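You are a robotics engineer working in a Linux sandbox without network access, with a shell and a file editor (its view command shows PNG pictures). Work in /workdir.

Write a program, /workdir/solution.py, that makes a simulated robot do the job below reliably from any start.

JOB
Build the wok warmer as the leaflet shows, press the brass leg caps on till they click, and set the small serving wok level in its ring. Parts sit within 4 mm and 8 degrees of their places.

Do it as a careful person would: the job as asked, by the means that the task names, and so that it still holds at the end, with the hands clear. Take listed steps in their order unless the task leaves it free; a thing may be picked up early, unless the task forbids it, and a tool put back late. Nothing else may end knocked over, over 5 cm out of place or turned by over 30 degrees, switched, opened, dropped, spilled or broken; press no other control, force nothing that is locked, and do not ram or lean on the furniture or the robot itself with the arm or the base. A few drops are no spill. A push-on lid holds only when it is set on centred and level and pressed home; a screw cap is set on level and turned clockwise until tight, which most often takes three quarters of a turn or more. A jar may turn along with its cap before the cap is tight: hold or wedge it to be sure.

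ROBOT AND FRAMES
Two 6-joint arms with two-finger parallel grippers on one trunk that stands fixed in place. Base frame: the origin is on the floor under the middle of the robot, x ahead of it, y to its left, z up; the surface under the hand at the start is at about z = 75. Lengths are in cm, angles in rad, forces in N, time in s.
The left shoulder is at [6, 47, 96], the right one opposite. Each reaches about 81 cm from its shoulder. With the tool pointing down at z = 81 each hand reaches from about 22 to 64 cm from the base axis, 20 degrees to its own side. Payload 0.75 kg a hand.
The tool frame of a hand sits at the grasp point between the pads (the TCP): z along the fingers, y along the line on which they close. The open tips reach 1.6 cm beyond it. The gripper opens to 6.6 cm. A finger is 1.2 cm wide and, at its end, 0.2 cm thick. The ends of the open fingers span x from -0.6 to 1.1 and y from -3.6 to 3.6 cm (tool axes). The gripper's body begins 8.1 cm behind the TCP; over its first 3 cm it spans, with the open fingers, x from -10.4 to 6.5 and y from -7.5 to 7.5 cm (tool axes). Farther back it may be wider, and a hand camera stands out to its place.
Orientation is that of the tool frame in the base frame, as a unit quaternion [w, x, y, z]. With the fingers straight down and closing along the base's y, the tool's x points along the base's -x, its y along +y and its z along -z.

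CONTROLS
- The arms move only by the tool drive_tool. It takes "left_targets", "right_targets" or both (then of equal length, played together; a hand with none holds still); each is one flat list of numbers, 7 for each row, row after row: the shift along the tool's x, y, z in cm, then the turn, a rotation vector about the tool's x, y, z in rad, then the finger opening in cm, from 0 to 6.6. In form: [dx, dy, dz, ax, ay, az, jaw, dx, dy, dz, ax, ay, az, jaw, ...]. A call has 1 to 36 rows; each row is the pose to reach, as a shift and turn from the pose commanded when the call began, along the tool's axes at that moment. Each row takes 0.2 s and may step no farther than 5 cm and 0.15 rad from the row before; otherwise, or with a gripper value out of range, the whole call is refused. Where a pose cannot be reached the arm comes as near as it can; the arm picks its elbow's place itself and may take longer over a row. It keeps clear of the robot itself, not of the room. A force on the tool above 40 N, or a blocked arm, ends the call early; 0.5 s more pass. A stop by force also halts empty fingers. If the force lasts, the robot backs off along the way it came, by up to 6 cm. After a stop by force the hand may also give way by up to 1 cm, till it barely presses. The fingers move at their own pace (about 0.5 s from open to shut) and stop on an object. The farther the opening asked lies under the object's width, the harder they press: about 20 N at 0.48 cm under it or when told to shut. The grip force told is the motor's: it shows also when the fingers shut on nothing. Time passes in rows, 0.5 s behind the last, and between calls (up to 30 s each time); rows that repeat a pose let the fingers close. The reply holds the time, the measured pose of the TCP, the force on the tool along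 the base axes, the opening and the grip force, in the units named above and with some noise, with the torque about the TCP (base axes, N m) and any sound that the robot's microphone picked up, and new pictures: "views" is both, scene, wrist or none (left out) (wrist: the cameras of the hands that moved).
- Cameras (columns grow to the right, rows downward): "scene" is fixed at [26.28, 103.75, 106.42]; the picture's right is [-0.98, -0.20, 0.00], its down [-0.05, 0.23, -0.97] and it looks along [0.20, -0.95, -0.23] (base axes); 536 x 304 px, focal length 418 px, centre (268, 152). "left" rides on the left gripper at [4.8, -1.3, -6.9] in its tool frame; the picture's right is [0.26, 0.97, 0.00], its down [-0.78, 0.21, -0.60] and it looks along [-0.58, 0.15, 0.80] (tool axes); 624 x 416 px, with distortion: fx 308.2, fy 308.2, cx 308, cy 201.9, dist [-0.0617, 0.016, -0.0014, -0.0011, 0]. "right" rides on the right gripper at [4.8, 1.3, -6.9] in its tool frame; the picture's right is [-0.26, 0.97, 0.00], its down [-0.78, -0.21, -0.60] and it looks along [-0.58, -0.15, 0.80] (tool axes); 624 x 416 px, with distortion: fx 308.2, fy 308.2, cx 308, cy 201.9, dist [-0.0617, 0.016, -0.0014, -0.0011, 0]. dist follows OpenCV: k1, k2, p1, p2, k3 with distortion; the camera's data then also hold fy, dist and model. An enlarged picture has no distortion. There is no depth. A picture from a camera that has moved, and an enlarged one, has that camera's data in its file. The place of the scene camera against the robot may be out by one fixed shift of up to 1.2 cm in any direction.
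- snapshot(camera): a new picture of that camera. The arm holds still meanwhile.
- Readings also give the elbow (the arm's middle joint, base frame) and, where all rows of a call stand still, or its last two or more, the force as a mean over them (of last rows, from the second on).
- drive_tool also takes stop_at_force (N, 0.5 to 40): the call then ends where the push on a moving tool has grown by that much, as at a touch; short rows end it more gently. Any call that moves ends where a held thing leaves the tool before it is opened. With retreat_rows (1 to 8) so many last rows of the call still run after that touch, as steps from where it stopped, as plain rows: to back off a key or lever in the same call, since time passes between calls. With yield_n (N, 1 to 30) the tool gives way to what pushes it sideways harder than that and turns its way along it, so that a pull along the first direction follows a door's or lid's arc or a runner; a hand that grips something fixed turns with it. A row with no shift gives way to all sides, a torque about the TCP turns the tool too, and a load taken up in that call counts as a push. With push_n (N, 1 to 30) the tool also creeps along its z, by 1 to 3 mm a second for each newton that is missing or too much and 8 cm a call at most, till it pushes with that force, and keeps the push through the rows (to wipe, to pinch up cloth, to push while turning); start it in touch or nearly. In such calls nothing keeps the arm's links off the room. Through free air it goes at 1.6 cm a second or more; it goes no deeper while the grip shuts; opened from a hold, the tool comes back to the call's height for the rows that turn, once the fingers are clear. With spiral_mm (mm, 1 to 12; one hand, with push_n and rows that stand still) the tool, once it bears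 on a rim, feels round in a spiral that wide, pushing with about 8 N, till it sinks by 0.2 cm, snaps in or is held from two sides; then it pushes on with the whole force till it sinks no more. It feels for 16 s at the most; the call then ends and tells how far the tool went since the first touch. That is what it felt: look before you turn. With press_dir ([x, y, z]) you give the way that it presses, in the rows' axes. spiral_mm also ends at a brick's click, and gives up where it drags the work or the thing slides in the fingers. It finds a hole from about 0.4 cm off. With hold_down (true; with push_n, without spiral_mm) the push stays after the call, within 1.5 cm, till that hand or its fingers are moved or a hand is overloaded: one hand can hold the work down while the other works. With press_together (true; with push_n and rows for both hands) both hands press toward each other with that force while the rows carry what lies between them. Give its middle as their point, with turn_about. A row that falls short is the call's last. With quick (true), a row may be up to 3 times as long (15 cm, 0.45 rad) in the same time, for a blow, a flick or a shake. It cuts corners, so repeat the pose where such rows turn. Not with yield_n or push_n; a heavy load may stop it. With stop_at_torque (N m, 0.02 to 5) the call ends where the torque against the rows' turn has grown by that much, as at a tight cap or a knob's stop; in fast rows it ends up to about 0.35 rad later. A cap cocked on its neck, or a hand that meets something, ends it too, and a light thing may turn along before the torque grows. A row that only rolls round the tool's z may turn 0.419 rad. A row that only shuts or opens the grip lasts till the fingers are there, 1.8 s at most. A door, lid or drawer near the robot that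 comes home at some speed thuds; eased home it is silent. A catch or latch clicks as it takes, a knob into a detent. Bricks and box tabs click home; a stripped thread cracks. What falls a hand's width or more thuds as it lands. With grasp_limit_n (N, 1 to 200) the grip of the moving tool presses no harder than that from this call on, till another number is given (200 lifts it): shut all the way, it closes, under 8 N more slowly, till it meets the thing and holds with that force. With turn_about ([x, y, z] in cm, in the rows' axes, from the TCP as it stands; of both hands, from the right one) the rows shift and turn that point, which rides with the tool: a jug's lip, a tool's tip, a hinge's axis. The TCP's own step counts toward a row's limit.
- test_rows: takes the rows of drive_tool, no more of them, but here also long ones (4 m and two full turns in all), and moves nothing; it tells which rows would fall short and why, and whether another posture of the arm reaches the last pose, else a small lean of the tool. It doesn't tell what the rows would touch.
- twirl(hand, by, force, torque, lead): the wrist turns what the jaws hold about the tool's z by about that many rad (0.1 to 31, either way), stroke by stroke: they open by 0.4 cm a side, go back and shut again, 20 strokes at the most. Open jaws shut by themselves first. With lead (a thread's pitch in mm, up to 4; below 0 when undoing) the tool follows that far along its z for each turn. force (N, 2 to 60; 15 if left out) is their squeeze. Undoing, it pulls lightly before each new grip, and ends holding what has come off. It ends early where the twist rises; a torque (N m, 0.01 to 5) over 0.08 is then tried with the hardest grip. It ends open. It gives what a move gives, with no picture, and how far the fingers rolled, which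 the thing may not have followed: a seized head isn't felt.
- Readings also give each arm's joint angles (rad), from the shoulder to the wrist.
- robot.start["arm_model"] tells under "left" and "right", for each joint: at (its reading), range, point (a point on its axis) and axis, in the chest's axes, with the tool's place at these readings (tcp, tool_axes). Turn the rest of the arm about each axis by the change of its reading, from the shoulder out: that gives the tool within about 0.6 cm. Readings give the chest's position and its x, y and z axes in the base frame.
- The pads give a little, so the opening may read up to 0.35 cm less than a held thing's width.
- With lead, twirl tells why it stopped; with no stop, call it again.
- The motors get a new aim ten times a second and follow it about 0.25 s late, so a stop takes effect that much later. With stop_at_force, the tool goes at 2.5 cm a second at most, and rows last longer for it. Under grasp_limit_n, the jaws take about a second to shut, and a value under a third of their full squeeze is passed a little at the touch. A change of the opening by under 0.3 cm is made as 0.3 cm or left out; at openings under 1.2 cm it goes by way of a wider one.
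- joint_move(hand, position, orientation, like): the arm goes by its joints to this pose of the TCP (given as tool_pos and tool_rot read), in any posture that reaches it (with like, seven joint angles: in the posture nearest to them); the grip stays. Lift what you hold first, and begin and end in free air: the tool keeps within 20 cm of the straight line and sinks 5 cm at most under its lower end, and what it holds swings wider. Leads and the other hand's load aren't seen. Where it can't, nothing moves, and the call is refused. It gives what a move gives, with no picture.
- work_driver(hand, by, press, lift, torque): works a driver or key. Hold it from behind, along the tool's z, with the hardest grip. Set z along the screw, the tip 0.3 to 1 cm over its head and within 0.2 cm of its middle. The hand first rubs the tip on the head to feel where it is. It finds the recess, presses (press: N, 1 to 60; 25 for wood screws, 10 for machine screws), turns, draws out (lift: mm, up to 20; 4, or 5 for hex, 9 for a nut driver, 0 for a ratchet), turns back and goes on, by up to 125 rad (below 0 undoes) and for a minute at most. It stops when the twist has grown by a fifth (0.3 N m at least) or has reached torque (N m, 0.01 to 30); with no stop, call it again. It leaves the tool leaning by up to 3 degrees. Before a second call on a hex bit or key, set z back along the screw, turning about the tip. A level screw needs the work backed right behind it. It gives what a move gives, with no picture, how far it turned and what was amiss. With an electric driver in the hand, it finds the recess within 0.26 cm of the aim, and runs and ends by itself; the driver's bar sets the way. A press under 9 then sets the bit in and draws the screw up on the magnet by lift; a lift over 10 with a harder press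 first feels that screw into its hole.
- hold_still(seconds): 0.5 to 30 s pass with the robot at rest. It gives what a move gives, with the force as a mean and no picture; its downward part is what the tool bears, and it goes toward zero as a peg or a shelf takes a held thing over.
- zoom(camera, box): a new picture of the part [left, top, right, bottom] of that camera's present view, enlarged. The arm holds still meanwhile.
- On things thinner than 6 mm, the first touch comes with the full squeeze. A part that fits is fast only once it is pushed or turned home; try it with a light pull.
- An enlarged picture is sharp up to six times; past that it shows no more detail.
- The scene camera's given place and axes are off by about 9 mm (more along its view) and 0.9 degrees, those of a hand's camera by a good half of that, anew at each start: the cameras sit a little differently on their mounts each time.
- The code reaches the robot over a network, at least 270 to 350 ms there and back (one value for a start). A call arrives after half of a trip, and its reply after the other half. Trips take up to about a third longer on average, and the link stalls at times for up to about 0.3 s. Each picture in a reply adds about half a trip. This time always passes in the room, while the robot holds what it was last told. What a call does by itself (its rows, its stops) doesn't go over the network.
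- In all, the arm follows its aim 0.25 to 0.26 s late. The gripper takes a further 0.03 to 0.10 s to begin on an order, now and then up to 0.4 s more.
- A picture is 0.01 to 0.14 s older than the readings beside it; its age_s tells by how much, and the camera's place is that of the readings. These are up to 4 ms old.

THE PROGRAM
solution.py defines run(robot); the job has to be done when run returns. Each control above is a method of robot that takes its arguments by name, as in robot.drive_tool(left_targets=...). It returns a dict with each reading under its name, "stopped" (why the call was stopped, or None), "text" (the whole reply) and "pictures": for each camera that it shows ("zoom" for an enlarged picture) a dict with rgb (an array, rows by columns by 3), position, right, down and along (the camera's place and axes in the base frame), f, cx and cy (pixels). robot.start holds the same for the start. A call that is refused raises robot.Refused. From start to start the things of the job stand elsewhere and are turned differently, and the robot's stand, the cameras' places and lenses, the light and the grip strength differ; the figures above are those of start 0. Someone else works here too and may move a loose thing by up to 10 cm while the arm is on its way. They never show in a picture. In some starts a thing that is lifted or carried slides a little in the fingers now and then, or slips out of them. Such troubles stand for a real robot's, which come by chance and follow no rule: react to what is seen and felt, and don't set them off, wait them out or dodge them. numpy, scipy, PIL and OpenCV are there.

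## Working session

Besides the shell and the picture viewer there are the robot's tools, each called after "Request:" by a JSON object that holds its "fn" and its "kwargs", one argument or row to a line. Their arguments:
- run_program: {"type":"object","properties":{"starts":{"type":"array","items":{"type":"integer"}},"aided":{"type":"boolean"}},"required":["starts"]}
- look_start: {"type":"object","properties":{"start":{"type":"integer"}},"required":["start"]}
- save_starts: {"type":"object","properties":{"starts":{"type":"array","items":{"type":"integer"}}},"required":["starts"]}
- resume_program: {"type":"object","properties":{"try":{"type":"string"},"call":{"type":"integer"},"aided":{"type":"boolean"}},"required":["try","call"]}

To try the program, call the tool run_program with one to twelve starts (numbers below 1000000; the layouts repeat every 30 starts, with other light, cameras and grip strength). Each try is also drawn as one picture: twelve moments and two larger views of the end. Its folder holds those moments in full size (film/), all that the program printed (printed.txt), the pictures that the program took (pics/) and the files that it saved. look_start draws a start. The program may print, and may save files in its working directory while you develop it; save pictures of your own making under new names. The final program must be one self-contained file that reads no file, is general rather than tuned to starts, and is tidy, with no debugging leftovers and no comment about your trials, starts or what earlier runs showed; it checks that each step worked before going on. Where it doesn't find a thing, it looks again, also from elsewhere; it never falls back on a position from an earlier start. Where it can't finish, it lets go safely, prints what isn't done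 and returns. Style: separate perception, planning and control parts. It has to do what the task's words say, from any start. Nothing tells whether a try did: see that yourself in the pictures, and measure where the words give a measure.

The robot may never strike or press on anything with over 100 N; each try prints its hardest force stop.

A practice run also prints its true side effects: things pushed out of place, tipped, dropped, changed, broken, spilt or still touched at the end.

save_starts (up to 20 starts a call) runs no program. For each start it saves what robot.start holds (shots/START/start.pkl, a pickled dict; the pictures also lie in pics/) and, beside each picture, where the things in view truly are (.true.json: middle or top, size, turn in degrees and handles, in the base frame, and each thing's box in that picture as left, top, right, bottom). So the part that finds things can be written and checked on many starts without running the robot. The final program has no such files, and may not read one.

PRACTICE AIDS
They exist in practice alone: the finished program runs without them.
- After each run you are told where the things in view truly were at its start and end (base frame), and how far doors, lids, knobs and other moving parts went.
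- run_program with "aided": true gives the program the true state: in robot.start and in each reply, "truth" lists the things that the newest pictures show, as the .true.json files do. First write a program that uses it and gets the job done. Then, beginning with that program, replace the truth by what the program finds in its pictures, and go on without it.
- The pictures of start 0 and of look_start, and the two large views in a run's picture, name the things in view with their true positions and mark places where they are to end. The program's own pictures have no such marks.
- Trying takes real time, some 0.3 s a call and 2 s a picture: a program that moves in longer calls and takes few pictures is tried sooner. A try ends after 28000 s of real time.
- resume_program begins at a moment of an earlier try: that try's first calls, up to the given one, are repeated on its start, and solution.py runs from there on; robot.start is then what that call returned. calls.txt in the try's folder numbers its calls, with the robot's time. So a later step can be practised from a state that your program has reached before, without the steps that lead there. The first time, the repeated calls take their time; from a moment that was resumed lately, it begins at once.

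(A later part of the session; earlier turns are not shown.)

```bash
cd /workdir; cat src/52_search.py src/55_calibration.py src/60_control.py
```

```text
# ----------------------------------------------------------------------------
# Perception: sweeping a shape over the table to find where it may lie
# ----------------------------------------------------------------------------

def sweep(shape, resting, views, places, cell):
    """How well the views bear out the shape, lying as `resting` on each of the places; from 0 to about 1."""
    total, weight = np.zeros(len(places)), np.full(len(places), 0.6)
    tiles = np.unique(places[:, :2] // 10, axis=0, return_inverse=True)[1].ravel()
    for view in views:
        blur = max(1.3, 5 * cell)
        slopes = [cv2.Sobel(view.colours(blur), -1, *order, scale=-blur / 8) for order in ((1, 0), (0, 1))]
        centres = view.project(places + apply(resting, shape.middle))
        in_view = (np.abs(centres - view.size / 2) < view.size / 2 + 6 * shape.size).all(1)
        for tile in np.unique(tiles[in_view]):
            here = np.flatnonzero(tiles == tile)
            middle = places[here].mean(0)
            outline = Outline(shape, pose(middle) @ resting, view, cropped=False)
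            some = slice(None, None, outline.offered // 36 + 1)
            pixels = view.project(outline.points[some, None] + (places[here] - middle))
            rightward, downward = (sample(slope, pixels) for slope in slopes)
            across, along = (contrast_of(rightward * way[some, None, :1] + downward * way[some, None, 1:], outline.tints[some])
                             for way in (outline.across, outline.along))
            clear = (across - np.abs(along)) / (np.abs(across) + np.abs(along) + shape.faint)
            shown = view.is_free(pixels)
            nearness = 25 / max(np.linalg.norm(middle - view.eye), 20)
            total[here] += nearness * (clear * shown).mean(0)
            weight[here] += nearness * shown.mean(0)
    return total / weight


def peaks(places, scores, apart, count):
    """Indices of the best places that lie at least this far apart."""
    found, scores = [], scores.copy()
    while len(found) < count and scores.max() > 0:
        found.append(scores.argmax())
        scores[np.linalg.norm(places - places[found[-1]], axis=1) < apart] = 0
    return found
# ----------------------------------------------------------------------------
# Perception: finding the base, and calibrating both arms on it
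# ----------------------------------------------------------------------------

TABLE = 75.0


class Map:
    """A level patch of the work area as a picture from above."""

    def __init__(self, x_range, y_range, cell):
        self.cell = cell
        xs, ys = np.arange(*x_range, cell), np.arange(*y_range, cell)
        self.xy = grid(xs, ys).reshape(len(xs), len(ys), 2)

    def points(self, height):
        return np.dstack([self.xy, np.full(self.xy.shape[:2], height)])

    def read(self, view, height):
        """The view's colours at this height, and where the view shows them."""
        pixels = view.project(self.points(height))
        return sample(view.colours(), pixels), view.is_free(pixels)

    def annulus(self, inner, outer):
        reach = np.arange(-int(outer / self.cell), int(outer / self.cell) + 1) * self.cell
        radii = np.hypot(reach[:, None], reach)
        return ((radii >= inner) & (radii <= outer)).astype(np.float32)

    def mean(self, values, valid, kernel):
        """Means of the valid values under a kernel, and the share of it that they fill."""
        total, count = (cv2.filter2D(a.astype(np.float32), -1, kernel, borderType=cv2.BORDER_CONSTANT)
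                        for a in (values * valid, valid))
        return total / np.maximum(count, 0.5), count / kernel.sum()

    def peaks(self, score, apart, count, least):
        score, found = score.copy(), []
        while len(found) < count and score.max() > least:
            found.append(self.xy.reshape(-1, 2)[score.argmax()])
            score[np.linalg.norm(self.xy - found[-1], axis=-1) < apart] = -np.inf
        return found


def on_table(x, y, yaw=0.0, height=0.0):
    return shift(x, y, TABLE + height) @ turn_z(yaw)


def levelled(T):
    return on_table(*T[:2, 3], yaw_of(T))


def quarter_near(T, other):
    """The quarter turn of T that is turned most like the other pose."""
    return max(T @ turns_about_z(4), key=lambda turned: turned[:3, 0] @ other[:3, 0])


def relief(view, T, solids):
    """For each side of the base at T, how uneven the picture is where a slot would be; NaN where that is hidden."""
    across = grid(np.linspace(-3.2, 3.2, 16), np.linspace(-0.7, 0.7, 5), (Base.SLOT_TOP,))
    found = np.full(4, np.nan)
    for k, points in enumerate(apply(T @ Base.SIDES, across)):
        shown = view.shows(points, solids).reshape(-1, 5).all(1)
        brightness = sample(view.colours(), view.project(points).reshape(-1, 5, 2)).mean(-1)
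        if shown.sum() > 3:
            found[k] = np.median(np.abs(np.diff(brightness[shown], 2)).max(1))
    return found


def find_base(view, assembly, yaw, tilt=0.05):
    """Fits of the base, turned near to `yaw`, to the dark discs in a view whose camera may be turned wrong by `tilt`."""
    area = Map((15, 80), (-35, 50), 0.4)
    colours, valid = area.read(view, TABLE + 1)
    brightness = colours.mean(-1)
    disc, filled = area.mean(brightness, valid, area.annulus(0, 8.5))
    around, _ = area.mean(brightness, valid, area.annulus(11, 13))
    fits = []
    for x, y in area.peaks((around - disc) * (filled > 0.6), 10, 3, 0.2):
        T = on_table(x, y)
        T = fit_shape(RIM, [view], T, freedom(0.5, 0) + freedom((0, 0, 25 * tilt), (tilt, tilt, 0))).pose
        doubt = freedom((0.2, 0.2, 0.3), (tilt / 2, tilt / 2, 0.1))
        fits.append(best_of([fit_shape(assembly, [view], T @ turn_z(yaw + a), doubt) for a in np.arange(-3, 4) * np.pi / 14]))
    return fits


class Calibration:
    """Fits the errors of both arms to all that their cameras have seen of the base.

    The unknowns are 18 errors for each arm and x, y and yaw of each place that the base has had.
    """

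    UNMODELLED = np.array([0.03, 0.03, 0.03, 0.0015, 0.0015, 0.0015])

    def __init__(self, chains):
        self.chains = list(chains)
        self.state = np.zeros(36)
        self.prior = np.tile(1 / Kinematics.ERROR_SPREAD, 2)
        self.covariance = np.diag(self.prior ** -2.0)
        self.sightings = []

    def base_pose(self, index=None):
        index = len(self.state) - 3 if index is None else index
        return on_table(*self.state[index:index + 3])

    def new_place(self, T):
        self.state = np.r_[self.state, T[:2, 3], yaw_of(T)]
        self.prior = np.r_[self.prior, np.zeros(3)]
        self.covariance = np.pad(self.covariance, (0, 3))

    def jacobian(self, chain, q, index):
        J = np.zeros((6, len(self.state)))
        first = 18 * self.chains.index(chain)
        J[:, first:first + 18] = chain.error_jacobian(q, self.base_pose(index)[:3, 3])
        J[[0, 1, 5], index + np.arange(3)] = -1
        return J

    def doubt(self, chain, q):
        """Twists by which the base may seem to be off in a picture taken at these joint readings."""
        J = self.jacobian(chain, q, len(self.state) - 3)
        return np.linalg.cholesky(J @ self.covariance @ J.T + np.diag(9 * self.UNMODELLED ** 2))

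    def add(self, chain, q, fit):
        """Takes in a sighting. One that the errors can't explain means that the base has moved."""
        if any(sighting[0] is chain for sighting in self.sightings):
            seen = quarter_near(fit.pose, self.base_pose())
            surprise = np.linalg.norm(np.linalg.solve(self.doubt(chain, q), difference(seen, self.base_pose())))
        else:
            surprise = np.inf
        if surprise > 6:
            seen = fit.pose
            self.new_place(seen)
        spread = np.linalg.inv(fit.information + 1e-3 * np.eye(6)) + np.diag(self.UNMODELLED ** 2)
        whitening = np.linalg.inv(np.linalg.cholesky(spread))
        self.sightings.append((chain, q, inverse(chain.camera(q)) @ seen, whitening, len(self.state) - 3))
        self.solve()
        return surprise

    def solve(self):
        for round_ in range(5):
            rows, misses = [np.diag(self.prior)], [self.prior * self.state]
            for chain, q, seen, whitening, index in self.sightings:
                miss = whitening @ difference(chain.camera(q) @ seen, self.base_pose(index))
                weight = (1 + (round_ > 1) * (miss @ miss) / 16) ** -0.5
                rows.append(weight * whitening @ self.jacobian(chain, q, index))
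                misses.append(weight * miss)
            A = np.vstack(rows)
            self.covariance = np.linalg.inv(A.T @ A)
            self.state = self.state - self.covariance @ A.T @ np.concatenate(misses)
            for k, chain in enumerate(self.chains):
                chain.set_errors(self.state[18 * k:18 * k + 18])
# ----------------------------------------------------------------------------
# Control: moving soft, rubbing joints to where they are wanted
# ----------------------------------------------------------------------------

class Trouble(Exception):
    """A step did not go as planned and has to be looked at afresh."""


class Arm:
    """One arm. `aim` is what the motors are told; friction leaves each joint a `BAND` behind it."""

    BAND = np.array([3.0, 13.0, 7.5, 3.0, 3.5, 3.0]) * 1e-3
    STIFFNESS = np.array([43.0, 265.0, 227.0, 10.4, 37.0, 10.4]) * 100  # N cm per rad

    def __init__(self, rig, side):
        self.rig, self.side = rig, side
        self.chain = Kinematics(side, rig.robot.start)
        self.read(rig.robot.start)
        self.aim, self.way = self.q.copy(), np.zeros(6)
        self.jaw = Hand.WIDEST

    def read(self, reply):
        self.q = self.chain.joints_of_reply(reply)
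        self.opening = reply[self.side + "_width"]
        self.force = np.array(reply.get(self.side + "_mean force", reply[self.side + "_wrist_force"]))

    @property
    def pose(self):
        return self.chain.tool(self.q)

    def rows_needed(self, a, b):
        step = difference(self.chain.forward(b), self.chain.forward(a))
        return max(np.linalg.norm(step[:3]) / 4.2, np.linalg.norm(step[3:]) / 0.115, np.abs(b - a).max() / 0.16)

    def send(self, aims, rests=1, **options):
        """Plays joint aims as rows of drive_tool; tells why it ended early, or None."""
        rows, last = [], self.aim
        for aim in aims:
            count = max(int(np.ceil(self.rows_needed(last, aim))), 1)
            rows += [last + (aim - last) * (k + 1) / count for k in range(count)]
            last = aim
        rows += [last] * rests
        while rows:
            origin, targets = inverse(self.chain.forward(self.aim)), []
            for aim in rows[:36]:
                step = origin @ self.chain.forward(aim)
                if np.linalg.norm(rotation_vector(step)) > 2.0:
                    break
                targets.append([*step[:3, 3], *rotation_vector(step), self.jaw])
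            reply = self.rig.call("drive_tool", **{self.side + "_targets": np.ravel(targets).tolist()}, **options)
            self.aim, rows = rows[len(targets) - 1], rows[len(targets):]
            if reply["stopped"] or "out of reach" in reply["text"]:
                self.aim, self.way = self.q.copy(), np.zeros(6)
                return reply["stopped"] or "out of reach"
        return None

    def follow(self, path, pace=1.0, rests=1, free=True, **options):
        """Takes the joints through `path`, leading each by its friction.

        `pace` is the share of the top speed, for all or for each point. After a `free` move, what is left
        between aim and joint is taken as the motors' own error, and the next move starts from it.
        """
        start, last, aim, aims = self.q, self.q, self.aim, []
        for q, speed in zip(path, np.broadcast_to(pace, len(path))):
            moving = np.abs(q - last) > 0.0008
            self.way = np.where(moving, np.sign(q - last), self.way)
            count = max(int(np.ceil(self.rows_needed(last, q) / speed)), 1)
            aims += [np.where(moving, last + (q - last) * (k + 1) / count + self.way * self.BAND, aim) for k in range(count)]
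            last, aim = np.where(moving, q, last), aims[-1]
        stopped = self.send(aims, rests, **options)
        if free and not stopped:
            slid = (np.abs(self.q - start) > 0.002) & (last != start)
            self.aim = np.where(slid, self.q + self.way * self.BAND, np.clip(self.aim, self.q - self.BAND, self.q + self.BAND))
        return stopped

    def move(self, path, pace=1.0, rests=1, **options):
        """Follows a path through free air."""
        stopped = self.follow(path, pace, rests, **options)
        miss = np.linalg.norm(self.pose[:3, 3] - self.chain.tool(path[-1])[:3, 3])
        if stopped or miss > 2.0:
            raise Trouble(f"the {self.side} arm did not arrive ({stopped or 'held back'})")

    def joints_near(self, T, point):
        """Joints that bring a point of the hand to its place at pose T, turning no big joint back by a hair."""
        here = apply(self.pose, point)
        weights = np.repeat([1 / 0.02, 1 / 0.006], 3)
        error = weights * np.r_[apply(T, point) - here, difference(T, self.pose)[3:]]
        J = weights[:, None] * self.chain.jacobian(self.q + self.chain.offsets, here)
        usable = np.ones(6, bool)
        for _ in range(3):
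            step = np.linalg.lstsq(np.vstack([J * usable, np.eye(6) / 0.1]), np.r_[error, np.zeros(6)], rcond=None)[0]
            usable[:3] &= ~((step * self.way < 0) & (np.abs(step) < (0.003, 0.012, 0.012, 0, 0, 0)))[:3]
        return self.q + step * usable

    def creep(self, T, point, **options):
        """A short, slow and exact move."""
        return self.follow([self.joints_near(T, point)], pace=0.12, rests=0, **options)

    def settle(self, T, point, tolerance=0.1):
        """Creeps until a point of the hand is at its place; tells how far off it stays."""
        for _ in range(3):
            self.creep(T, point)
            miss = np.linalg.norm(apply(self.pose, point) - apply(T, point))
            if miss < tolerance:
                break
        return miss

    def slide(self, T, pace=0.3):
        """A straight move."""
        poses = straight(self.pose, T)
        if self.chain.slack(poses).min() < -0.05:
            raise Trouble(f"the {self.side} arm can't reach so far")
        self.move(self.chain.joints(poses), pace, rests=0)

    def strain(self, force):
        """How far the aims have to lie beyond the joints for the hand to push with this force."""
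        return force @ self.chain.jacobian(self.q, self.chain.forward(self.q)[:3, 3])[:3] / self.STIFFNESS

    def push(self, T, force, rows=3):
        """Holds the hand to the pose T while it pushes with a force."""
        aim = self.chain.joints(T) + self.strain(force)
        self.way = np.sign(aim - self.q)
        return self.send(np.linspace(self.aim, aim + self.way * self.BAND, rows + 1)[1:])

    def relax(self):
        self.send(np.linspace(self.aim, self.q, 3)[1:])
        self.way = np.zeros(6)

    def grip(self, opening):
        self.jaw = float(np.clip(opening, 0, Hand.WIDEST))
        self.send([self.aim])


class Rig:
    """The robot: both arms and their cameras."""

    def __init__(self, robot):
        self.robot = robot
        self.left, self.right = Arm(self, "left"), Arm(self, "right")
        self.arms = (self.left, self.right)
        self.reply, self.clicks = robot.start, 0

    def other(self, arm):
        return self.right if arm is self.left else self.left

    def call(self, name, **arguments):
        self.reply = getattr(self.robot, name)(**arguments)
        self.clicks += "click" in self.reply["text"]
        if "left_tool_pos" in self.reply:
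            for arm in self.arms:
                arm.read(self.reply)
        return self.reply

    def view(self, arm, picture, margin):
        other = self.other(arm)
        return View(picture, arm.chain.camera(arm.q), moved(arm.pose, Hand.fingers(arm.opening)),
                    moved(other.pose, Hand.solids(other.opening)), margin)

    def look(self, arm, margin=0.08):
        arm.send([], rests=1, views="wrist")
        return self.view(arm, self.reply["pictures"][arm.side], margin)

    def enlarge(self, arm, view, point, radius):
        """A closer picture of a ball that the arm's last view shows."""
        half = max(view.focal * radius / np.linalg.norm(point - view.eye), 52) * np.array([1, 2 / 3])
        half *= min(1, *(view.size / 2 / half))
        centre = np.clip(view.project(point), half, view.size - half)
        reply = self.call("zoom", camera=arm.side, box=np.r_[centre - half, centre + half].astype(int).tolist())
        closer = self.view(arm, reply["pictures"]["zoom"], view.margin)
        swing = inverse(arm.chain.forward(arm.q) @ arm.chain.given_mount) @ given_camera_pose(reply["pictures"]["zoom"])
        closer.camera = closer.camera @ pose(rotation=swing[:3, :3])
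        return closer
```

```bash
cd /workdir; cat src/70_world.py src/72_grips.py src/74_planner.py
```

```text
# ----------------------------------------------------------------------------
# Planning: what is where, and paths that keep clear of it
# ----------------------------------------------------------------------------

@dataclass(eq=False)
class Thing:
    shape: Shape
    pose: np.ndarray
    mounted: bool = False
    studied: bool = False  # whether a close look has shown which way up it lies
    lost: bool = False  # whether it has turned out not to be at its pose

    @property
    def centre(self):
        return apply(self.pose, self.shape.middle)

    @property
    def cloud(self):
        return apply(self.pose, self.shape.cloud)

    @property
    def solids(self):
        return moved(self.pose, self.shape.solids)


class World:
    """The things found so far. Until the table has been surveyed, all below `unknown_top` counts as taken."""

    def __init__(self):
        self.things, self.boards = [], []
        self.base = None
        self.clutter = np.zeros((0, 3))
        self.unknown_top = TABLE + 12.0
        self.front, self.back, self.right, self.left = 22.0, 74.0, -65.0, 65.0

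    def all_of(self, shape):
        return [thing for thing in self.things if thing.shape is shape]

    def loose(self, shape):
        return [thing for thing in self.all_of(shape) if not thing.mounted]

    def forget_parts(self):
        self.things, self.boards, self.unknown_top = [self.base], [], TABLE + 12.0

    def contains(self, points):
        return ((points[:, :2] > (self.front - 1, self.right)) & (points[:, :2] < (self.back, self.left))).all(1)

    def place_base(self, T):
        """Moves the base, and all that is mounted on it."""
        if self.base is None:
            self.base = Thing(BASE, T, mounted=True)
            self.things.append(self.base)
        back, self.base.lost = np.linalg.inv(self.base.pose), False
        for thing in self.things:
            if thing.mounted:
                thing.pose = T @ back @ thing.pose

    def assembly(self):
        if self.base is None:
            return BASE
        return Assembly([(inverse(self.base.pose) @ thing.pose, thing.shape) for thing in self.things if thing.mounted], (BASE, RING))

    def fit_base(self, view, guess, twists):
        loose = [solid for thing in self.things if not thing.mounted for solid in thing.solids]
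        return fit_shape(self.assembly(), [view], guess, twists, loose)

    def floor(self, points, margin=0.0):
        heights = np.full(points.shape[:-1], TABLE)
        for board in self.boards:
            local = apply(inverse(board.pose), points)
            heights[(np.abs(local[..., :2]) < board.shape.half + margin).all(-1)] = TABLE + Board.THICKNESS
        if self.base:
            on_base = np.linalg.norm(points[..., :2] - self.base.pose[:2, 3], axis=-1) < Base.RADIUS + margin
            heights[on_base] = TABLE + Base.FLOOR
        return heights

    def solids(self, *left_out):
        return [solid for thing in self.things + self.boards if thing not in left_out for solid in thing.solids]

    def obstacles(self, *left_out):
        return Obstacles(self, [self.clutter] + [thing.cloud for thing in self.things + self.boards if thing not in left_out])


class Obstacles:
    """Distances from a hand, or from what it holds, to the things of the world as they lie now."""

    FAR = 2.5

    def __init__(self, world, clouds):
        self.world = world
        self.points = np.vstack([np.zeros((1, 3))] + clouds)
        self.tree = cKDTree(self.points)
        self.top = self.points[:, 2].max()

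    def over_floor(self, points):
        """From sets of points (..., n, 3) to the floor, to what leans at the back and to the robot's trunk."""
        floor = np.maximum(self.world.floor(points, 0.1), self.world.unknown_top)
        back = self.world.back + 0.25 * (points[..., 2] - TABLE) - points[..., 0]
        return np.minimum(np.minimum(points[..., 2] - floor, back), points[..., 0] - 14.0).min(-1)

    def gap(self, T, solids):
        """From solids that ride with the pose T to the nearest thing."""
        gap = self.FAR
        for place, hull in moved(T, solids):
            corners = apply(place, hull.corners)
            low, high = corners.min(0) - gap, corners.max(0) + gap
            if low[2] < self.top:
                near = self.points[((self.points > low) & (self.points < high)).all(1)]
                gap = hull.distance(apply(inverse(place), near)).min(initial=gap)
        return gap

    def hand(self, T, opening):
        return min(self.over_floor(apply(T, Hand.corners(opening))), self.gap(T, Hand.solids(opening)))

    def load(self, points):
        near = points[points[:, 2] < self.top + self.FAR]
        gap = self.tree.query(near, distance_upper_bound=self.FAR)[0].min(initial=self.FAR)
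        return min(self.over_floor(points), gap)


HAND_BALLS = np.array([(0, 0, -0.5, 4.2), (0, 4, -5, 3.6), (0, -4, -5, 3.6), (0, 5.5, -8.6, 3.2), (0, -5.5, -8.6, 3.2),
                       (4.6, 0, -8.2, 3.0), (-7, 0, -11.5, 4.6), (0, 0, -11, 4.0), (0, 0, -16, 4.5)])


def arm_balls(chain, q):
    """Balls (x, y, z, radius) that wrap an arm."""
    links = chain.links(q)
    shoulder, elbow, wrist = (links[k][:3, 3] for k in (1, 2, 3))
    return np.vstack([np.c_[apply(links[5] @ shift(z=chain.HAND), HAND_BALLS[:, :3]), HAND_BALLS[:, 3]],
                      np.c_[np.linspace(shoulder, elbow, 5), np.full(5, 6.5)],
                      np.c_[np.linspace(elbow, wrist, 6)[1:], np.full(5, 5.0)]])


def balls_gap(a, b):
    return (np.linalg.norm(a[:, None, :3] - b[:, :3], axis=-1) - a[:, None, 3] - b[:, 3]).min()


def view_pose(chain, target, distance, facing, pitch, pixel=(310, 115)):
    """The pose of a hand whose camera has the target at this distance and pixel."""
    T = tool_pose((0, 0, 0), facing, pitch)
    ray = unit([pixel[0] - 308, pixel[1] - 202, 308])
    return pose(target - apply(T @ chain.mount, ray * distance)) @ T


class Router:
    """Paths for one arm, with its load if it has one, past the things and the other arm."""

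    MARGIN = 1.2

    def __init__(self, arm, other, obstacles, load=None):
        self.arm, self.chain, self.obstacles = arm, arm.chain, obstacles
        self.other = arm_balls(other.chain, other.q)
        self.load = None if load is None else load[::max(len(load) // 400, 1)]

    def clearance(self, q):
        T = self.chain.tool(q)
        gap = min(self.obstacles.hand(T, max(self.arm.opening, self.arm.jaw)), balls_gap(arm_balls(self.chain, q), self.other) - 1.5)
        return gap if self.load is None else min(gap, self.obstacles.load(apply(T, self.load)))

    def allows(self, T):
        return self.chain.slack(T) > 0.02 and self.clearance(self.chain.joints(T)) > self.MARGIN

    def doorway(self, T, way, least):
        """The nearest pose, at least so far from T along `way`, at which the hand is in the clear."""
        poses = np.array([pose(distance * way) @ T for distance in least + np.arange(9) * 1.5])
        poses = poses[:max(np.logical_and.accumulate(self.chain.slack(poses) > 0.02).sum(), 1)]
        gaps = [min(self.clearance(q), self.MARGIN) for q in self.chain.joints(poses)]
        return poses[np.argmax(gaps)]

    def is_clear(self, a, b):
        """Whether the joints can go from a to b; close to the ends it may be as tight as they are."""
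        count = int(3 * self.arm.rows_needed(a, b)) + 2
        steps = np.linspace(a, b, count + 1)
        ends = [(self.chain.tool(q)[:3, 3], self.clearance(q) - 0.15) for q in (a, b)]
        for k in sorted(range(1, count), key=lambda k: -(k & -k)):
            position = self.chain.tool(steps[k])[:3, 3]
            needed = min(self.MARGIN, *(gap + 0.1 * np.linalg.norm(position - end) for end, gap in ends))
            if self.clearance(steps[k]) < needed:
                return False
        return True

    def above(self, q, height):
        """Joints of a pose higher by `height`, drawn toward the shoulder as far as that needs."""
        T = self.chain.tool(q)
        inward = unit((self.chain.shoulder - T[:3, 3]) * (1, 1, 0))
        for drawn in (0, 2, 4, 7, 11):
            higher = pose(height * UP + drawn * inward) @ T
            if self.chain.slack(higher) > 0.02:
                return self.chain.joints(higher)
        return q

    def route(self, goal):
        """Joint waypoints to the pose `goal`, or None."""
        a, b = self.arm.q, self.chain.joints(goal)
        for rise, fall in ((0, 0), (4, 0), (0, 4), (4, 4), (9, 4), (4, 9), (9, 9), (15, 9), (9, 15), (16, 16)):
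            stops = [a] + [self.above(q, h) for q, h in ((a, rise), (b, fall)) if h] + [b]
            if all(self.is_clear(p, q) for p, q in zip(stops, stops[1:])):
                return stops[1:]
        home = self.chain.joints(rest_pose(self.chain))
        for rise, fall in ((0, 0), (6, 6), (14, 14)):
            stops = [a, self.above(a, rise), home, self.above(b, fall), b]
            if all(self.is_clear(p, q) for p, q in zip(stops, stops[1:])):
                return stops[1:]
        return None


def rest_pose(chain):
    return tool_pose((34, -chain.sign * 36, 103), chain.sign * 0.4, 0.2)
# ----------------------------------------------------------------------------
# Planning: ways to hold each part, and the choice among them
# ----------------------------------------------------------------------------

def pinch(pitch, bite):
    """A hand in the x-z plane whose pads meet at the origin, `bite` behind the tips."""
    return turn_y(np.pi - pitch) @ shift(-Hand.TIP_X, 0, bite - Hand.TIP_Z)


class Grips:
    """Tool poses in a part's frame with their costs; each may be turned by any of the part's symmetries."""

    ROUGH = 5.0

    def __init__(self, width, opening, symmetries, choices):
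        self.width, self.opening, self.symmetries = width, opening, symmetries
        self.poses, self.costs = (np.array(a) for a in zip(*choices))


def grips_across(shape, heights, bites, room, others=()):
    """Across a turned part; earlier heights and bites are the better ones."""
    pitches = np.radians(np.r_[0:60:10, 60:180:15])
    return Grips(2 * shape.radius, min(2 * shape.radius + room, Hand.WIDEST), turns_about_z(24),
                 [(shift(z=height) @ pinch(pitch, bite), 0.3 * i + 0.5 * j + 0.6 * min(pitch ** 2, 2))
                  for i, height in enumerate(heights) for j, bite in enumerate(bites) for pitch in np.r_[pitches, -pitches[1:]]]
                 + list(others))


def any_way(shape):
    """Rough grips, only good for shifting a small part that lies on its side."""
    return [(pose(shape.middle) @ turn_y(np.pi / 2) @ turn_z(a) @ pinch(pitch, bite), Grips.ROUGH + 2 - bite + abs(np.sin(2 * a)))
            for a in np.arange(16) * np.pi / 8 for pitch in (0, 0.3, 0.6, 0.8) for bite in (0.45, 0.25)]


GRIPS = {
    HOLDER: grips_across(HOLDER, (1.7, 2.0, 1.3), (0.6,), 1.0),
    CELL: grips_across(CELL, (3.1, 3.3, 2.6, 1.7), (0.5,), 1.4),
    COLLAR: grips_across(COLLAR, (0.75, 0.9, 0.45), (0.5,), 1.0),
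    LEG: grips_across(LEG, (6.6, 7.1, 6.0), (0.9, 0.3), 1.8),
    CAP: grips_across(CAP, (0.75, 0.9, 0.6), (0.5, 0.25), 1.5, any_way(CAP)),
    PLATE: Grips(2 * Plate.HALF_THICK, 2.0, turns_about_z(2),
                 [(shift(x, 0, 4.7) @ pinch(pitch, 0.9), 0.6 * abs(x) + 0.6 * pitch ** 2)
                  for x in (0, -1.2, 1.2, -2.4, 2.4) for pitch in np.radians(np.arange(-70, 71, 10))]),
    RING: Grips(3.66, 5.2, turns_about_z(4),
                [(turn_z(a) @ shift(7.07, 0, 0.3) @ turn_z(side * np.pi / 2) @ pinch(pitch, 0.9), 3 * a ** 2 + 2 * pitch ** 2)
                 for a in (0, -0.2, 0.2, -0.4, 0.4) for side in (-1, 1) for pitch in np.radians(np.arange(-45, 46, 15))]),
    WOK: Grips(0.3, 3.0, turns_about_z(2),
               [(turn_z(a) @ shift(7.7, 0, 5.0) @ turn_y(0.48) @ turn_z(side * np.pi / 2) @ pinch(pitch, 0.9), 4 * pitch ** 2)
                for a in np.radians(np.arange(40, 141, 10)) for side in (-1, 1) for pitch in (0, -0.3, 0.3, -0.6, 0.6)]),
}
SOCKET_GRIPS = Grips(2 * Base.SOCKET[1], 3.1, turns_about_z(1),
                     [(shift(x, y, Base.FLOOR + height) @ turn_z(azimuth((-x, -y)) + a) @ shift(-outward) @ pinch(pitch, 0.5),
                       5 * (height - 0.8) + 5 * outward + 0.3 * a ** 2)
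                      for x, y in Base.SOCKETS for height in (0.8, 1.0, 1.2) for outward in (0, 0.2, 0.35)
                      for a in np.linspace(-0.8, 0.8, 9) for pitch in np.radians(np.arange(0, 51, 10))])


class Options:
    """What each grip costs an arm on a part at pose T. Clearances are worked out only when they matter."""

    BACK, LIFT, LEAST_GAP = 4.0, 3.0, 0.12

    def __init__(self, arm, grips, T, obstacles, opening):
        self.arm, self.obstacles, self.opening = arm, obstacles, opening
        self.tools = T @ grips.symmetries[None] @ grips.poses[:, None]
        slack = np.min([arm.chain.slack(tools) for tools in
                        (self.tools, self.tools @ shift(z=-self.BACK), raised(self.tools, self.LIFT))], 0)
        q = arm.chain.joints(self.tools)
        self.costs = np.where(slack > 0.03, q[..., 3] ** 2 + 0.15 * q[..., 5] ** 2 + 0.15 / np.maximum(slack, 0.03), np.inf)
        within = np.isfinite(self.costs)
        self.costs[within] += np.where(obstacles.over_floor(apply(self.tools[within], Hand.corners(opening))) > self.LEAST_GAP, 0, np.inf)
        self.checked = np.zeros(self.costs.shape, bool)

    def best_tool(self, grip):
        return self.tools[grip, self.costs[grip].argmin()]

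    def settled(self, grip):
        """Whether the cost of this grip is final; if not, it gets nearer to that."""
        key = grip, self.costs[grip].argmin()
        if self.checked[key]:
            return True
        gap, T = np.inf, self.tools[key]
        for passed in [T @ shift(z=-back) for back in (0, 1.5, self.BACK, 7)] + [raised(T, 1.5), raised(T, 4)]:
            if gap > self.LEAST_GAP:
                gap = min(gap, self.obstacles.hand(passed, self.opening))
        self.costs[key] += 0.25 / gap if gap > self.LEAST_GAP else np.inf
        self.checked[key] = True
        return False


def best_grip(costs, *ends):
    """The cheapest grip that serves at all the ends, and its cost; None if there is none."""
    while True:
        totals = costs + sum(end.costs.min(1) for end in ends)
        grip = totals.argmin()
        if not np.isfinite(totals[grip]):
            return None, np.inf
        if all([end.settled(grip) for end in ends]):
            return grip, totals[grip]
# ----------------------------------------------------------------------------
# Planning: how a part gets to its place, and the base within reach
# ----------------------------------------------------------------------------

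RING_LEVEL = Base.FLOOR + 7.8

# The leaflet's steps in their order: for each kind of part, how deep it goes in and its poses on the base.
DESIGN = {
    HOLDER: (0.6, [shift(z=Base.FLOOR)]),
    CELL: (2.3, [shift(z=Base.FLOOR + 0.3)]),
    COLLAR: (0.9, [shift(z=Base.FLOOR + 0.3 + CELL.height - 0.9)]),
    PLATE: (1.06, [raised(T, Base.FLOOR) for T in Base.SLOTS]),
    LEG: (1.2, [shift(x, y, Base.FLOOR) for x, y in Base.SOCKETS]),
    RING: (1.6, [shift(z=RING_LEVEL)]),
    CAP: (1.0, [shift(x, y, RING_LEVEL + RING.height) for x, y in Base.SOCKETS]),
    WOK: (1.4, [shift(z=RING_LEVEL + RING.height - 1.42)]),
}


@dataclass
class Place:
    """Where a part may be set down, in the frame of the base if that is given. It first meets its counterpart `mouth` above that."""

    local: np.ndarray
    mouth: float = 0.0
    base: Thing = None

    @property
    def pose(self):
        return self.base.pose @ self.local if self.base else self.local


@dataclass
class Transfer:
    """One arm takes a part at tool pose `start` and lets go of it at tool pose `end`."""

    arm: Arm
    thing: Thing
    start: np.ndarray
    end: np.ndarray
    place: Place
    cost: float


@dataclass
class Drag:
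    """One arm grips a socket at tool pose `start` and draws the base along `way`."""

    arm: Arm
    start: np.ndarray
    way: np.ndarray
    length: float


class Planner:
    RELEASE = 1.2  # how much wider than the part the jaws go to let go

    def __init__(self, rig, world):
        self.rig, self.world = rig, world
        self.random = np.random.default_rng(0)

    def shuffled(self, grips, setbacks):
        return grips.costs + 0.5 * setbacks * self.random.random(len(grips.costs))

    def places(self, shape):
        """Where the parts of this shape belong; those farthest from the parts board come first."""
        mouth, poses = DESIGN[shape]
        places = [Place(T, mouth, self.world.base) for T in poses]
        return sorted(places, key=lambda place: -level_distance(place.pose[:3, 3], self.rig.right.chain.shoulder))

    def is_vacant(self, place, shape):
        return all(level_distance(place.pose[:3, 3], thing.pose[:3, 3]) > 1.5 for thing in self.world.all_of(shape) if thing.mounted)

    def free_spots(self, thing):
        """Clear, flat spots: one handy for each arm, and one for both."""
        span = [board.pose[1, 3] for board in self.world.boards]
        spots = grid(np.arange(self.world.front + 5, self.world.back - 10, 1.5), np.arange(min(span) - 10, max(span), 1.5), (0,))
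        spots[:, 2] = self.world.floor(spots)
        room = thing.shape.size + 1.5
        flat = np.ptp(self.world.floor(spots[:, None] + circle(room, 12)[0]), axis=1) == 0
        clear = self.world.obstacles(thing).tree.query(spots + 0.5 * UP)[0] > room + 1
        spots = spots[flat & clear]
        strains = [np.abs(level_distance(spots, arm.chain.shoulder) - 44) for arm in self.rig.arms]
        return [spots[strain.argmin()] for strain in (*strains, np.maximum(*strains)) if len(spots)]

    def stopovers(self, thing):
        """Places where the part may be set down to be taken afresh."""
        places = [place for place in (self.places(thing.shape) if thing.shape in (LEG, PLATE) else [])
                  if all(level_distance(place.pose[:3, 3], other.pose[:3, 3]) > 1.5 for other in self.world.all_of(thing.shape))]
        restings = {LEG: LEG.lying(), PLATE: [], RING: turns_about_z(16)[:4], WOK: turns_about_z(12)[:6],
                    COLLAR: COLLAR.standing()}.get(thing.shape, thing.shape.standing() + thing.shape.lying())
        return places + [Place(pose(spot) @ resting) for spot in self.free_spots(thing) for resting in restings]

    def transfer(self, thing, goal, setbacks=0):
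        """The next move of a part toward its goal: straight there, or by way of a stopover.

        After setbacks the grips are shuffled, so that one that has failed isn't tried over and over.
        """
        grips = GRIPS[thing.shape]
        costs = self.shuffled(grips, setbacks)
        obstacles = self.world.obstacles(thing)
        release = min(grips.width + self.RELEASE, grips.opening)
        starts = [Options(arm, grips, aligned(thing), obstacles, grips.opening) for arm in self.rig.arms]
        ends = [Options(arm, grips, goal.pose, obstacles, release) for arm in self.rig.arms]

        def cheapest(firsts, seconds, place):
            found, usable = [], (grips.costs < Grips.ROUGH) | (tilt_of(place.pose) > 1)
            for first, second in zip(firsts, seconds):
                grip, cost = best_grip(np.where(usable, costs, np.inf), first, second)
                if grip is not None:
                    found.append(Transfer(first.arm, thing, first.best_tool(grip), second.best_tool(grip), place, cost))
            return min(found, key=lambda move: move.cost, default=None)

        direct = cheapest(starts, ends, goal)
        if direct:
            return direct
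        detours = []
        for place in self.stopovers(thing):
            between = [Options(arm, grips, place.pose, obstacles, grips.opening) for arm in self.rig.arms]
            first = cheapest(starts, between, place)
            if first:
                second = cheapest(between, ends, goal)
                first.cost += 20 + (second.cost if second else 100 * (1 + tilt_of(place.pose)))
                if second or tilt_of(place.pose) < tilt_of(thing.pose) - 0.5:
                    detours.append(first)
        return min(detours, key=lambda move: move.cost, default=None)

    def awkwardness(self, centres):
        """How badly a base at these centres lies for the arms."""
        left, right = (level_distance(centres, arm.chain.shoulder) for arm in self.rig.arms)
        return np.maximum(right - 53, 0) + 0.5 * np.maximum(left - 55, 0)

    def draws(self, centre, room):
        """(arm, way, ends) of the straight draws of the base from here. An arm is strong only toward its shoulder."""
        for arm in self.rig.arms:
            for angle in azimuth(arm.chain.shoulder - centre) + np.linspace(-0.36, 0.36, 7):
                lengths = np.arange(1, 15)
                ends = centre + lengths[:, None] * heading(angle)
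                clear = np.logical_and.accumulate(room(ends) > np.minimum(0.9, room(centre[None]) - 0.1) + 0.05 * lengths)
                if clear[1]:
                    yield arm, heading(angle), ends[clear][1:]

    def drag(self, setbacks=0):
        """The next draw that brings the base nearer to the arms, or None if none is worth while."""
        base = self.world.base
        centre, points = base.pose[:3, 3], self.world.obstacles(base).points
        tree = cKDTree(points[level_distance(points, centre) > Base.RADIUS - 0.5, :2])

        def room(centres):
            return np.minimum(tree.query(centres[:, :2])[0], centres[:, 0] - self.world.front + 1) - Base.RADIUS

        choices = []
        for arm, way, ends in self.draws(centre, room):
            for end in ends:
                later = [self.awkwardness(second).min() + 1.5 for _, _, second in self.draws(end, room)]
                cost = min([self.awkwardness(end), *later]) + 0.1 * self.awkwardness(end)
                choices.append((cost, arm, way, level_distance(end, centre)))
        options = {arm: Options(arm, SOCKET_GRIPS, base.pose, self.world.obstacles(), SOCKET_GRIPS.opening) for arm in self.rig.arms}
        tools = base.pose @ SOCKET_GRIPS.poses
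        for cost, arm, way, length in sorted(choices, key=lambda choice: choice[0]):
            if cost > 1.1 * self.awkwardness(centre) - 2.2:
                break
            leading = unit((tools[:, :3, 3] - centre) * (1, 1, 0)) @ way
            usable = (leading > 0.4) & (arm.chain.slack(pose(length * way) @ tools) > 0.05)
            grip, _ = best_grip(self.shuffled(SOCKET_GRIPS, setbacks) + np.where(usable, 6 * (1 - leading), np.inf), options[arm])
            if grip is not None:
                return Drag(arm, tools[grip], way, length)
        return None


def like(goal, T, shape):
    """Of the poses in which the shape looks as it does at `goal`, the one nearest to T."""
    symmetries = GRIPS[shape].symmetries
    if len(symmetries) >= 24:
        return frame(goal[:3, 3], goal[:3, 2], T[:3, 0])
    return max(goal @ symmetries, key=lambda same: same[:3, 0] @ T[:3, 0])


def aligned(thing):
    """The thing's pose; a round part is turned so that its x axis points up the slope."""
    if len(GRIPS[thing.shape].symmetries) < 24 or tilt_of(thing.pose) < 0.05:
        return thing.pose
    return frame(thing.pose[:3, 3], thing.pose[:3, 2], UP)
```

```bash
cd /workdir; cat src/75_scout.py src/76_inspector.py
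```

```text
# ----------------------------------------------------------------------------
# Looking round: where to put the cameras, and what they tell of the world
# ----------------------------------------------------------------------------

class Scout:
    """Moves the hand cameras about and keeps the world up to date."""

    def __init__(self, rig, world):
        self.rig, self.world = rig, world
        self.calibration = Calibration(arm.chain for arm in rig.arms)
        self.relief = np.full(4, 0.2)

    def go(self, arm, poses):
        """Takes the open hand to the first of these poses that it can get to."""
        arm.jaw = Hand.WIDEST
        router = Router(arm, self.rig.other(arm), self.world.obstacles())
        for T in islice(filter(router.allows, poses), 12):
            path = router.route(T)
            if path:
                return arm.move(path)
        raise Trouble(f"the {arm.side} arm finds no way")

    def park(self, arm):
        if np.linalg.norm(difference(arm.pose, rest_pose(arm.chain))) > 3:
            self.go(arm, [rest_pose(arm.chain)])

    def stances(self, arm, target, distance, facing=None, pitch=0.1):
        """Poses from which the arm's camera sees the target, the nearest to the wish first."""
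        radial = azimuth(target - arm.chain.shoulder)
        facing = radial if facing is None else facing
        changes = grid((0, 4, 9, 15), np.linspace(-1.5, 1.5, 11), np.linspace(-0.8, 0.8, 9))
        order = np.argsort(((changes / (6, 0.6, 0.3)) ** 2).sum(1))
        return (view_pose(arm.chain, target, distance + d, facing + f, pitch + p) for d, f, p in changes[order])

    def look_at(self, arm, target, distance, **wish):
        self.go(arm, self.stances(arm, np.asarray(target, float), distance, **wish))
        return self.rig.look(arm)

    def sight_base(self, arm, view):
        """Finds the base in a fresh view and learns from it about the arm."""
        world, fits = self.world, []
        believed = world.base.pose if world.base else np.eye(4)
        if self.calibration.sightings:
            doubt = self.calibration.doubt(arm.chain, arm.q)
            if np.linalg.norm(doubt[:3]) < 1.5:
                fits.append(world.fit_base(view, believed, doubt))
        if not fits or fits[0].support < 0.55:
            fits += find_base(view, world.assembly(), yaw_of(believed))
        fits = [fit for fit in fits if fit.support > 0.42 and fit.seen > 0.55]
        if not fits:
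            return False
        fit = best_of(fits)
        self.calibration.add(arm.chain, arm.q, fit)
        world.place_base(quarter_near(self.calibration.base_pose(), believed))
        if not any(plate.mounted for plate in world.all_of(PLATE)):
            self.find_open_side(relief(view, quarter_near(fit.pose, world.base.pose), world.solids(world.base)))
        return True

    def find_open_side(self, seen):
        """Turns the base so that its open side is the one that has looked most even."""
        self.relief = np.where(np.isnan(seen), self.relief, 0.6 * self.relief + 0.4 * seen)
        quarters = self.relief.argmin() - Base.OPEN
        self.relief = np.roll(self.relief, -quarters)
        self.world.place_base(self.world.base.pose @ turn_z(quarters * np.pi / 2))

    def seek_base(self, arm):
        """Looks where the base was seen last, then all over the middle of the table."""
        places = [self.world.base.pose[:2, 3]] if self.world.base else []
        for x, y in places + [(48, 8), (40, -2), (40, 20), (56, 0), (56, 18), (46, -14), (46, 30)]:
            self.go(arm, self.stances(arm, np.array([x, y, TABLE]), 33))
            if self.sight_base(arm, self.rig.look(arm, margin=0.5)):
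                return
        raise Trouble("the base is nowhere to be seen")

    def calibrate(self, arm, count):
        """Looks at the base from the stances of which least is known."""
        self.seek_base(arm)
        choices = grid((21, 26, 33), np.linspace(-1.8, 1.8, 9), np.linspace(-0.5, 0.55, 6), (230, 390))
        for _ in range(count):
            target = self.world.base.centre
            radial = azimuth(target - arm.chain.shoulder)
            poses = np.array([view_pose(arm.chain, target, d, radial + f, p, (u, 115)) for d, f, p, u in choices])
            joints = arm.chain.joints(poses)
            doubts = [np.linalg.norm(self.calibration.doubt(arm.chain, q)[:3]) if slack > 0.1 else np.inf
                      for q, slack in zip(joints, arm.chain.slack(poses))]
            self.go(arm, poses[np.argsort(np.abs(np.array(doubts) - 1.0))])
            choices = choices[~(np.abs(joints - arm.q).max(1) < 0.35)]
            if not self.sight_base(arm, self.rig.look(arm, margin=0.3)):
                self.seek_base(arm)

    def refine(self, thing, views, twists, count=4):
        """Fits a thing, near where it is believed to be, to the views that show it best."""
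        points, solids = thing.cloud[::len(thing.shape.cloud) // 40 + 1], self.world.solids(thing)
        merits = [view.shows(points).mean() ** 2 / np.linalg.norm(view.eye - thing.centre) for view in views]
        best = [views[k] for k in np.argsort(merits)[::-1][:count] if merits[k] > 0.3 * max(merits)]
        return fit_shape(thing.shape, best or views[:1], thing.pose, twists, solids)

    def search(self, shape, views, centre, reach, restings, count=1):
        """Up to `count` things of this shape, not known yet, that the views show within `reach` of the centre."""
        cell = 0.28 + shape.size / 45
        places = grid(*[np.arange(-r, r, cell) + c for c, r in zip(centre, np.broadcast_to(reach, 2))], (TABLE,))
        places = places[self.world.contains(places)]
        if not isinstance(shape, Board):
            places[:, 2] = self.world.floor(places)
            for other in self.world.things:
                if isinstance(other.shape, Turned):
                    places = places[level_distance(places, other.centre) > 0.8 * other.shape.radius + 0.3]
        scores = np.array([sweep(shape, resting, views, places, cell) for resting in restings])
        found = []
        for k in peaks(places, scores.max(0) - 0.11, 1.5 * shape.size, count + 2):
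            tilt = 0.003 if isinstance(shape, Board) else min(0.12, 0.4 / shape.size)
            likely = np.argsort(-scores[:, k])[:10 if shape in (RING, WOK) else 3]
            fit = best_of([self.refine(Thing(shape, pose(places[k]) @ restings[i]), views,
                                       freedom((0.4, 0.4, 0.25), (tilt, tilt, 0.1))) for i in likely])
            if fit.support > 0.3:
                found.append((fit.support * scores[:, k].max(), Thing(shape, fit.pose)))
        return [thing for _, thing in sorted(found, key=lambda pair: -pair[0])[:count]]

    def look_round(self, arm, centre, offsets, facing):
        return [self.look_at(arm, (*(centre[:2] + offset), TABLE + 1), 28, facing=facing + 0.02 * offset[1])
                for offset in np.array(offsets, float)]

    def find_board(self, arm, shape, side):
        """Looks over the board that lies to this side of the base; gives the views."""
        front, back = self.world.front, self.world.back
        centre, views = np.array([(front + back) / 2, self.world.base.pose[1, 3] + 28 * side]), []
        reach = (back - front) / 2 - shape.half[0] + 3, 16
        for offsets in ([(-15, -8), (-15, 8), (4, 8), (4, -8)], [(-6, 0), (12, 0), (-6, 16 * side), (-6, -16 * side)]):
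            views += self.look_round(arm, centre, offsets, -0.15 * side)
            found = self.search(shape, views, centre, reach, shape.standing())
            if found:
                T = found[0].pose
                self.world.boards.append(Thing(shape, levelled(T)))
                return views
        raise Trouble(f"the {shape.name} is nowhere to be seen")

    def take_stock(self, views, board, wanted):
        """Adds the things on and round a board that are still missing; tells whether all are there now."""
        for shape, count in wanted.items():
            for rack in {PLATE: PLATE_RACKS, LEG: LEG_RACKS}.get(shape, []):
                thing = Thing(shape, board.pose @ rack)
                if all(level_distance(other.centre, thing.centre) > 2 for other in self.world.all_of(shape)):
                    if self.refine(thing, views, freedom(0.15, 0.015)).support > 0.25:
                        self.world.things.append(thing)
            for restings in (shape.standing(), shape.restings()):
                missing = count - len(self.world.all_of(shape))
                if missing > 0:
                    self.world.things += self.search(shape, views, board.pose[:2, 3], board.shape.half + 11, restings, missing)
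        return all(len(self.world.all_of(shape)) >= count for shape, count in wanted.items())

    def find_clutter(self, views):
        """Strongly coloured stuff on the bare table, such as cloth, which the fingers are to keep out of."""
        cells = grid(np.arange(self.world.front, self.world.back, 0.5), np.arange(-70, 60, 0.5), (TABLE + 0.5,))
        cells = cells[self.world.floor(cells, 1.5) == TABLE]
        cells = cells[self.world.obstacles().tree.query(cells)[0] > 1.2]
        coloured, shown = np.zeros((2, len(cells)))
        for view in views:
            pixels = view.project(cells)[None]
            colours = sample(view.colours(1.6), pixels)[0]
            shown += view.is_free(pixels)[0]
            coloured += view.is_free(pixels)[0] & (colours @ GREEN > 0.25)
        cells = cells[(coloured > 1) & (coloured == shown)]
        self.world.clutter = np.vstack([cells, cells + UP])

    def survey(self):
        """Finds the boards and all parts but the caps; gives the views of the parts board."""
        (left, right), world = self.rig.arms, self.world
        views = self.find_board(right, PARTS_BOARD, -1)
        board = world.boards[0]
        centre, (length, width) = board.pose[:3, 3], board.shape.half
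        world.front, world.back, world.right = centre[0] - length - 4, centre[0] + length + 4, centre[1] - width - 14
        for offsets, facing in (([(13, -9), (14, 5), (-3, -17), (-5, 15)], 0.2), ([(-18, 0), (0, 0), (17, -13), (15, 13)], 0.6),
                                ([(-16, -18), (-16, 18), (5, 22), (5, -22), (19, 0)], -0.3)):
            views += self.look_round(right, centre, offsets, facing)
            if self.take_stock(views, board, {CELL: 1, COLLAR: 1, HOLDER: 1, PLATE: 3, LEG: 4}):
                break
        self.find_clutter(views)
        self.park(right)
        wok_views = self.find_board(left, WOK_BOARD, 1)
        board = world.boards[1]
        world.left = board.pose[1, 3] + board.shape.half[1] + 8
        for offsets in ([(-10, 0), (10, 0)], [(-10, -15), (10, -15), (0, 15)]):
            wok_views += self.look_round(left, board.pose[:3, 3], offsets, -0.1)
            if self.take_stock(wok_views, board, {RING: 1, WOK: 1}):
                break
        world.unknown_top = TABLE
        return views
# ----------------------------------------------------------------------------
# Looking closely: at a part before it is taken, and at its place while it goes in
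# ----------------------------------------------------------------------------

class Lost(Trouble):
    """A thing is not where it was believed to be."""

    def __init__(self, thing):
        super().__init__(f"the {thing.shape.name} is not where it was")
        thing.lost = True


class Inspector:
    """Measures single things from close by."""

    ORIENTATIONS = [turn_z(2 * np.pi * k / count) @ turn_x(tilt) for tilt, count in
                    ((0, 1), (0.5, 6), (1.05, 9), (np.pi / 2, 12), (2.1, 9), (2.6, 6), (np.pi, 1)) for k in range(count)]

    def __init__(self, rig, world, scout):
        self.rig, self.world, self.scout = rig, world, scout
        self.tie = np.zeros(6)  # where the working arm finds the base, from where the watching arm does

    def nearest_arm(self, point):
        return min(self.rig.arms, key=lambda arm: level_distance(point, arm.chain.shoulder))

    def close_view(self, arm, thing, view):
        return self.rig.enlarge(arm, view, thing.centre, 2 * thing.shape.size + 0.5) if thing.shape.size < 2 else view

    def inspect(self, arm, thing):
        """Sharpens the pose of a thing from where the hand waits to take it."""
        view = self.close_view(arm, thing, self.rig.look(arm))
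        tilt = 0.08 if 0.1 < tilt_of(thing.pose) < 3.0 else 0.012
        twists = freedom((0.3, 0.3, 0.2), (tilt, tilt, 0.05), pivot=thing.centre, origin=thing.pose[:3, 3])
        fit = fit_shape(thing.shape, [view], thing.pose, twists, self.world.solids(thing))
        if fit.support < 0.42:
            raise Lost(thing)
        thing.pose = fit.pose
        return fit

    def study(self, thing):
        """Finds out exactly how a thing lies; tells whether it is there at all."""
        shape, arm, solids = thing.shape, self.nearest_arm(thing.centre), self.world.solids(thing)
        stances = self.scout.stances(arm, thing.centre, 16 + 1.5 * shape.size)
        self.scout.park(self.rig.other(arm))
        self.scout.go(arm, (T for T in stances if not hidden(solids, (T @ arm.chain.mount)[:3, 3], thing.cloud[::7]).mean() > 0.1))
        view = self.close_view(arm, thing, self.rig.look(arm))
        guesses = [pose(thing.centre) @ R @ pose(-shape.middle) for R in self.ORIENTATIONS] if shape is CAP else [thing.pose]
        tilt = 0.15 / shape.size ** 0.5
        fit = best_of([fit_shape(shape, [view], T, freedom(0.25, tilt, pivot=thing.centre, origin=T[:3, 3]), solids)
                       for T in guesses])
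        thing.pose, thing.studied = fit.pose, True
        return fit.support > (0.6 if shape is CAP else 0.42)

    def confirm(self, shape, views, near, reach, count):
        """Adds what the views suggest and a close look bears out, until the world has `count` things of this shape."""
        missing = count - len(self.world.all_of(shape))
        for thing in self.scout.search(shape, views, near[:2], reach, shape.restings(), missing + 2):
            if len(self.world.all_of(shape)) < count:
                self.world.things.append(thing)
                if not self.study(thing):
                    self.world.things.remove(thing)
        return len(self.world.all_of(shape)) >= count

    def find(self, shape, near, count):
        """Looks in ever wider circles round a point until the world has `count` things of this shape."""
        world, views = self.world, []
        for reach, offsets in ((14, [(-7, -6), (-7, 6), (6, -6), (6, 6)]), (32, grid((-16, 0, 16), (-20, 0, 20))),
                               (70, grid((-12, 10), (-56, -38, 38, 56)))):
            spots = np.clip(near[:2] + np.array(offsets), (world.front + 4, world.right + 6), (world.back - 6, world.left - 6))
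            for spot in sorted(np.unique(spots, axis=0), key=lambda spot: spot[1]):
                arm = self.nearest_arm(spot)
                self.scout.park(self.rig.other(arm))
                views.append(self.scout.look_at(arm, (*spot, TABLE + 1), 28))
            if self.confirm(shape, views, near, reach, count):
                return
        raise Trouble(f"a {shape.name} is nowhere to be seen")

    def watch(self, arm, thing, goal, end):
        """Sets the arm's camera to see the thing go to its goal, while the other hand works at tool pose `end`."""
        worker, shape = self.rig.other(arm), thing.shape
        points = apply(goal, shape.cloud[::len(shape.cloud) // 30 + 1])
        target = points.mean(0)
        radial = azimuth(target - arm.chain.shoulder)
        poses = np.array([view_pose(arm.chain, target, distance + shape.size / 2, radial + facing, pitch) for distance, facing, pitch
                          in grid((22, 27, 33), np.linspace(-1.5, 1.5, 11), (0, 0.25, 0.5, 0.75))])
        busy = np.vstack([arm_balls(worker.chain, q) for q in worker.chain.joints(np.array(
            [worker.pose, end, raised(end, 3), end @ shift(z=-Options.BACK)]))])
        solids = moved(end, Hand.solids(worker.opening)) + self.world.solids(thing)
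        own_ray = unit((end @ worker.chain.mount)[:3, 3] - target)
        choices = []
        for T in poses[arm.chain.slack(poses) > 0.1]:
            q, eye = arm.chain.joints(T), (T @ arm.chain.mount)[:3, 3]
            if balls_gap(arm_balls(arm.chain, q), busy) > 3.0:
                ray = unit(eye - target)
                choices.append((3 * hidden(solids, eye, points).mean() + (ray @ own_ray) ** 2 + ray[2] ** 2
                                + (abs(ray @ end[:3, 1]) - 0.5) ** 2 + np.linalg.norm(eye - target) / 25 + 0.15 * np.abs(q - arm.q).max(), T))
        self.scout.go(arm, [T for _, T in sorted(choices, key=lambda choice: choice[0])])
        self.tie = np.zeros(6)

    def gauge(self, arm, thing, twists):
        """Measures the base as this arm finds it, and a thing near it, with both cameras."""
        world, watcher = self.world, self.rig.other(arm)
        far_view = self.rig.look(watcher)
        far = world.fit_base(far_view, levelled(twisted(world.base.pose, -self.tie)), freedom(0.3, (0.01, 0.01, 0.02)))
        if far.support < 0.35:
            raise Lost(world.base)
        far_view = self.close_view(watcher, thing, far_view)
        near_view = self.rig.look(arm)
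        near = world.fit_base(near_view, twisted(far.pose, self.tie), freedom(0.25, 0.008))
        if near.support > 0.3:
            self.tie = difference(near.pose, far.pose)
        world.place_base(twisted(far.pose, self.tie))
        far_view.correct(world.base.pose @ inverse(far.pose))
        fit, wide = (fit_shape(thing.shape, [far_view, near_view], thing.pose, k * twists, world.solids(thing)) for k in (1, 4))
        fit = wide if wide.support > fit.support + 0.04 else fit
        thing.pose = fit.pose
        return fit
```

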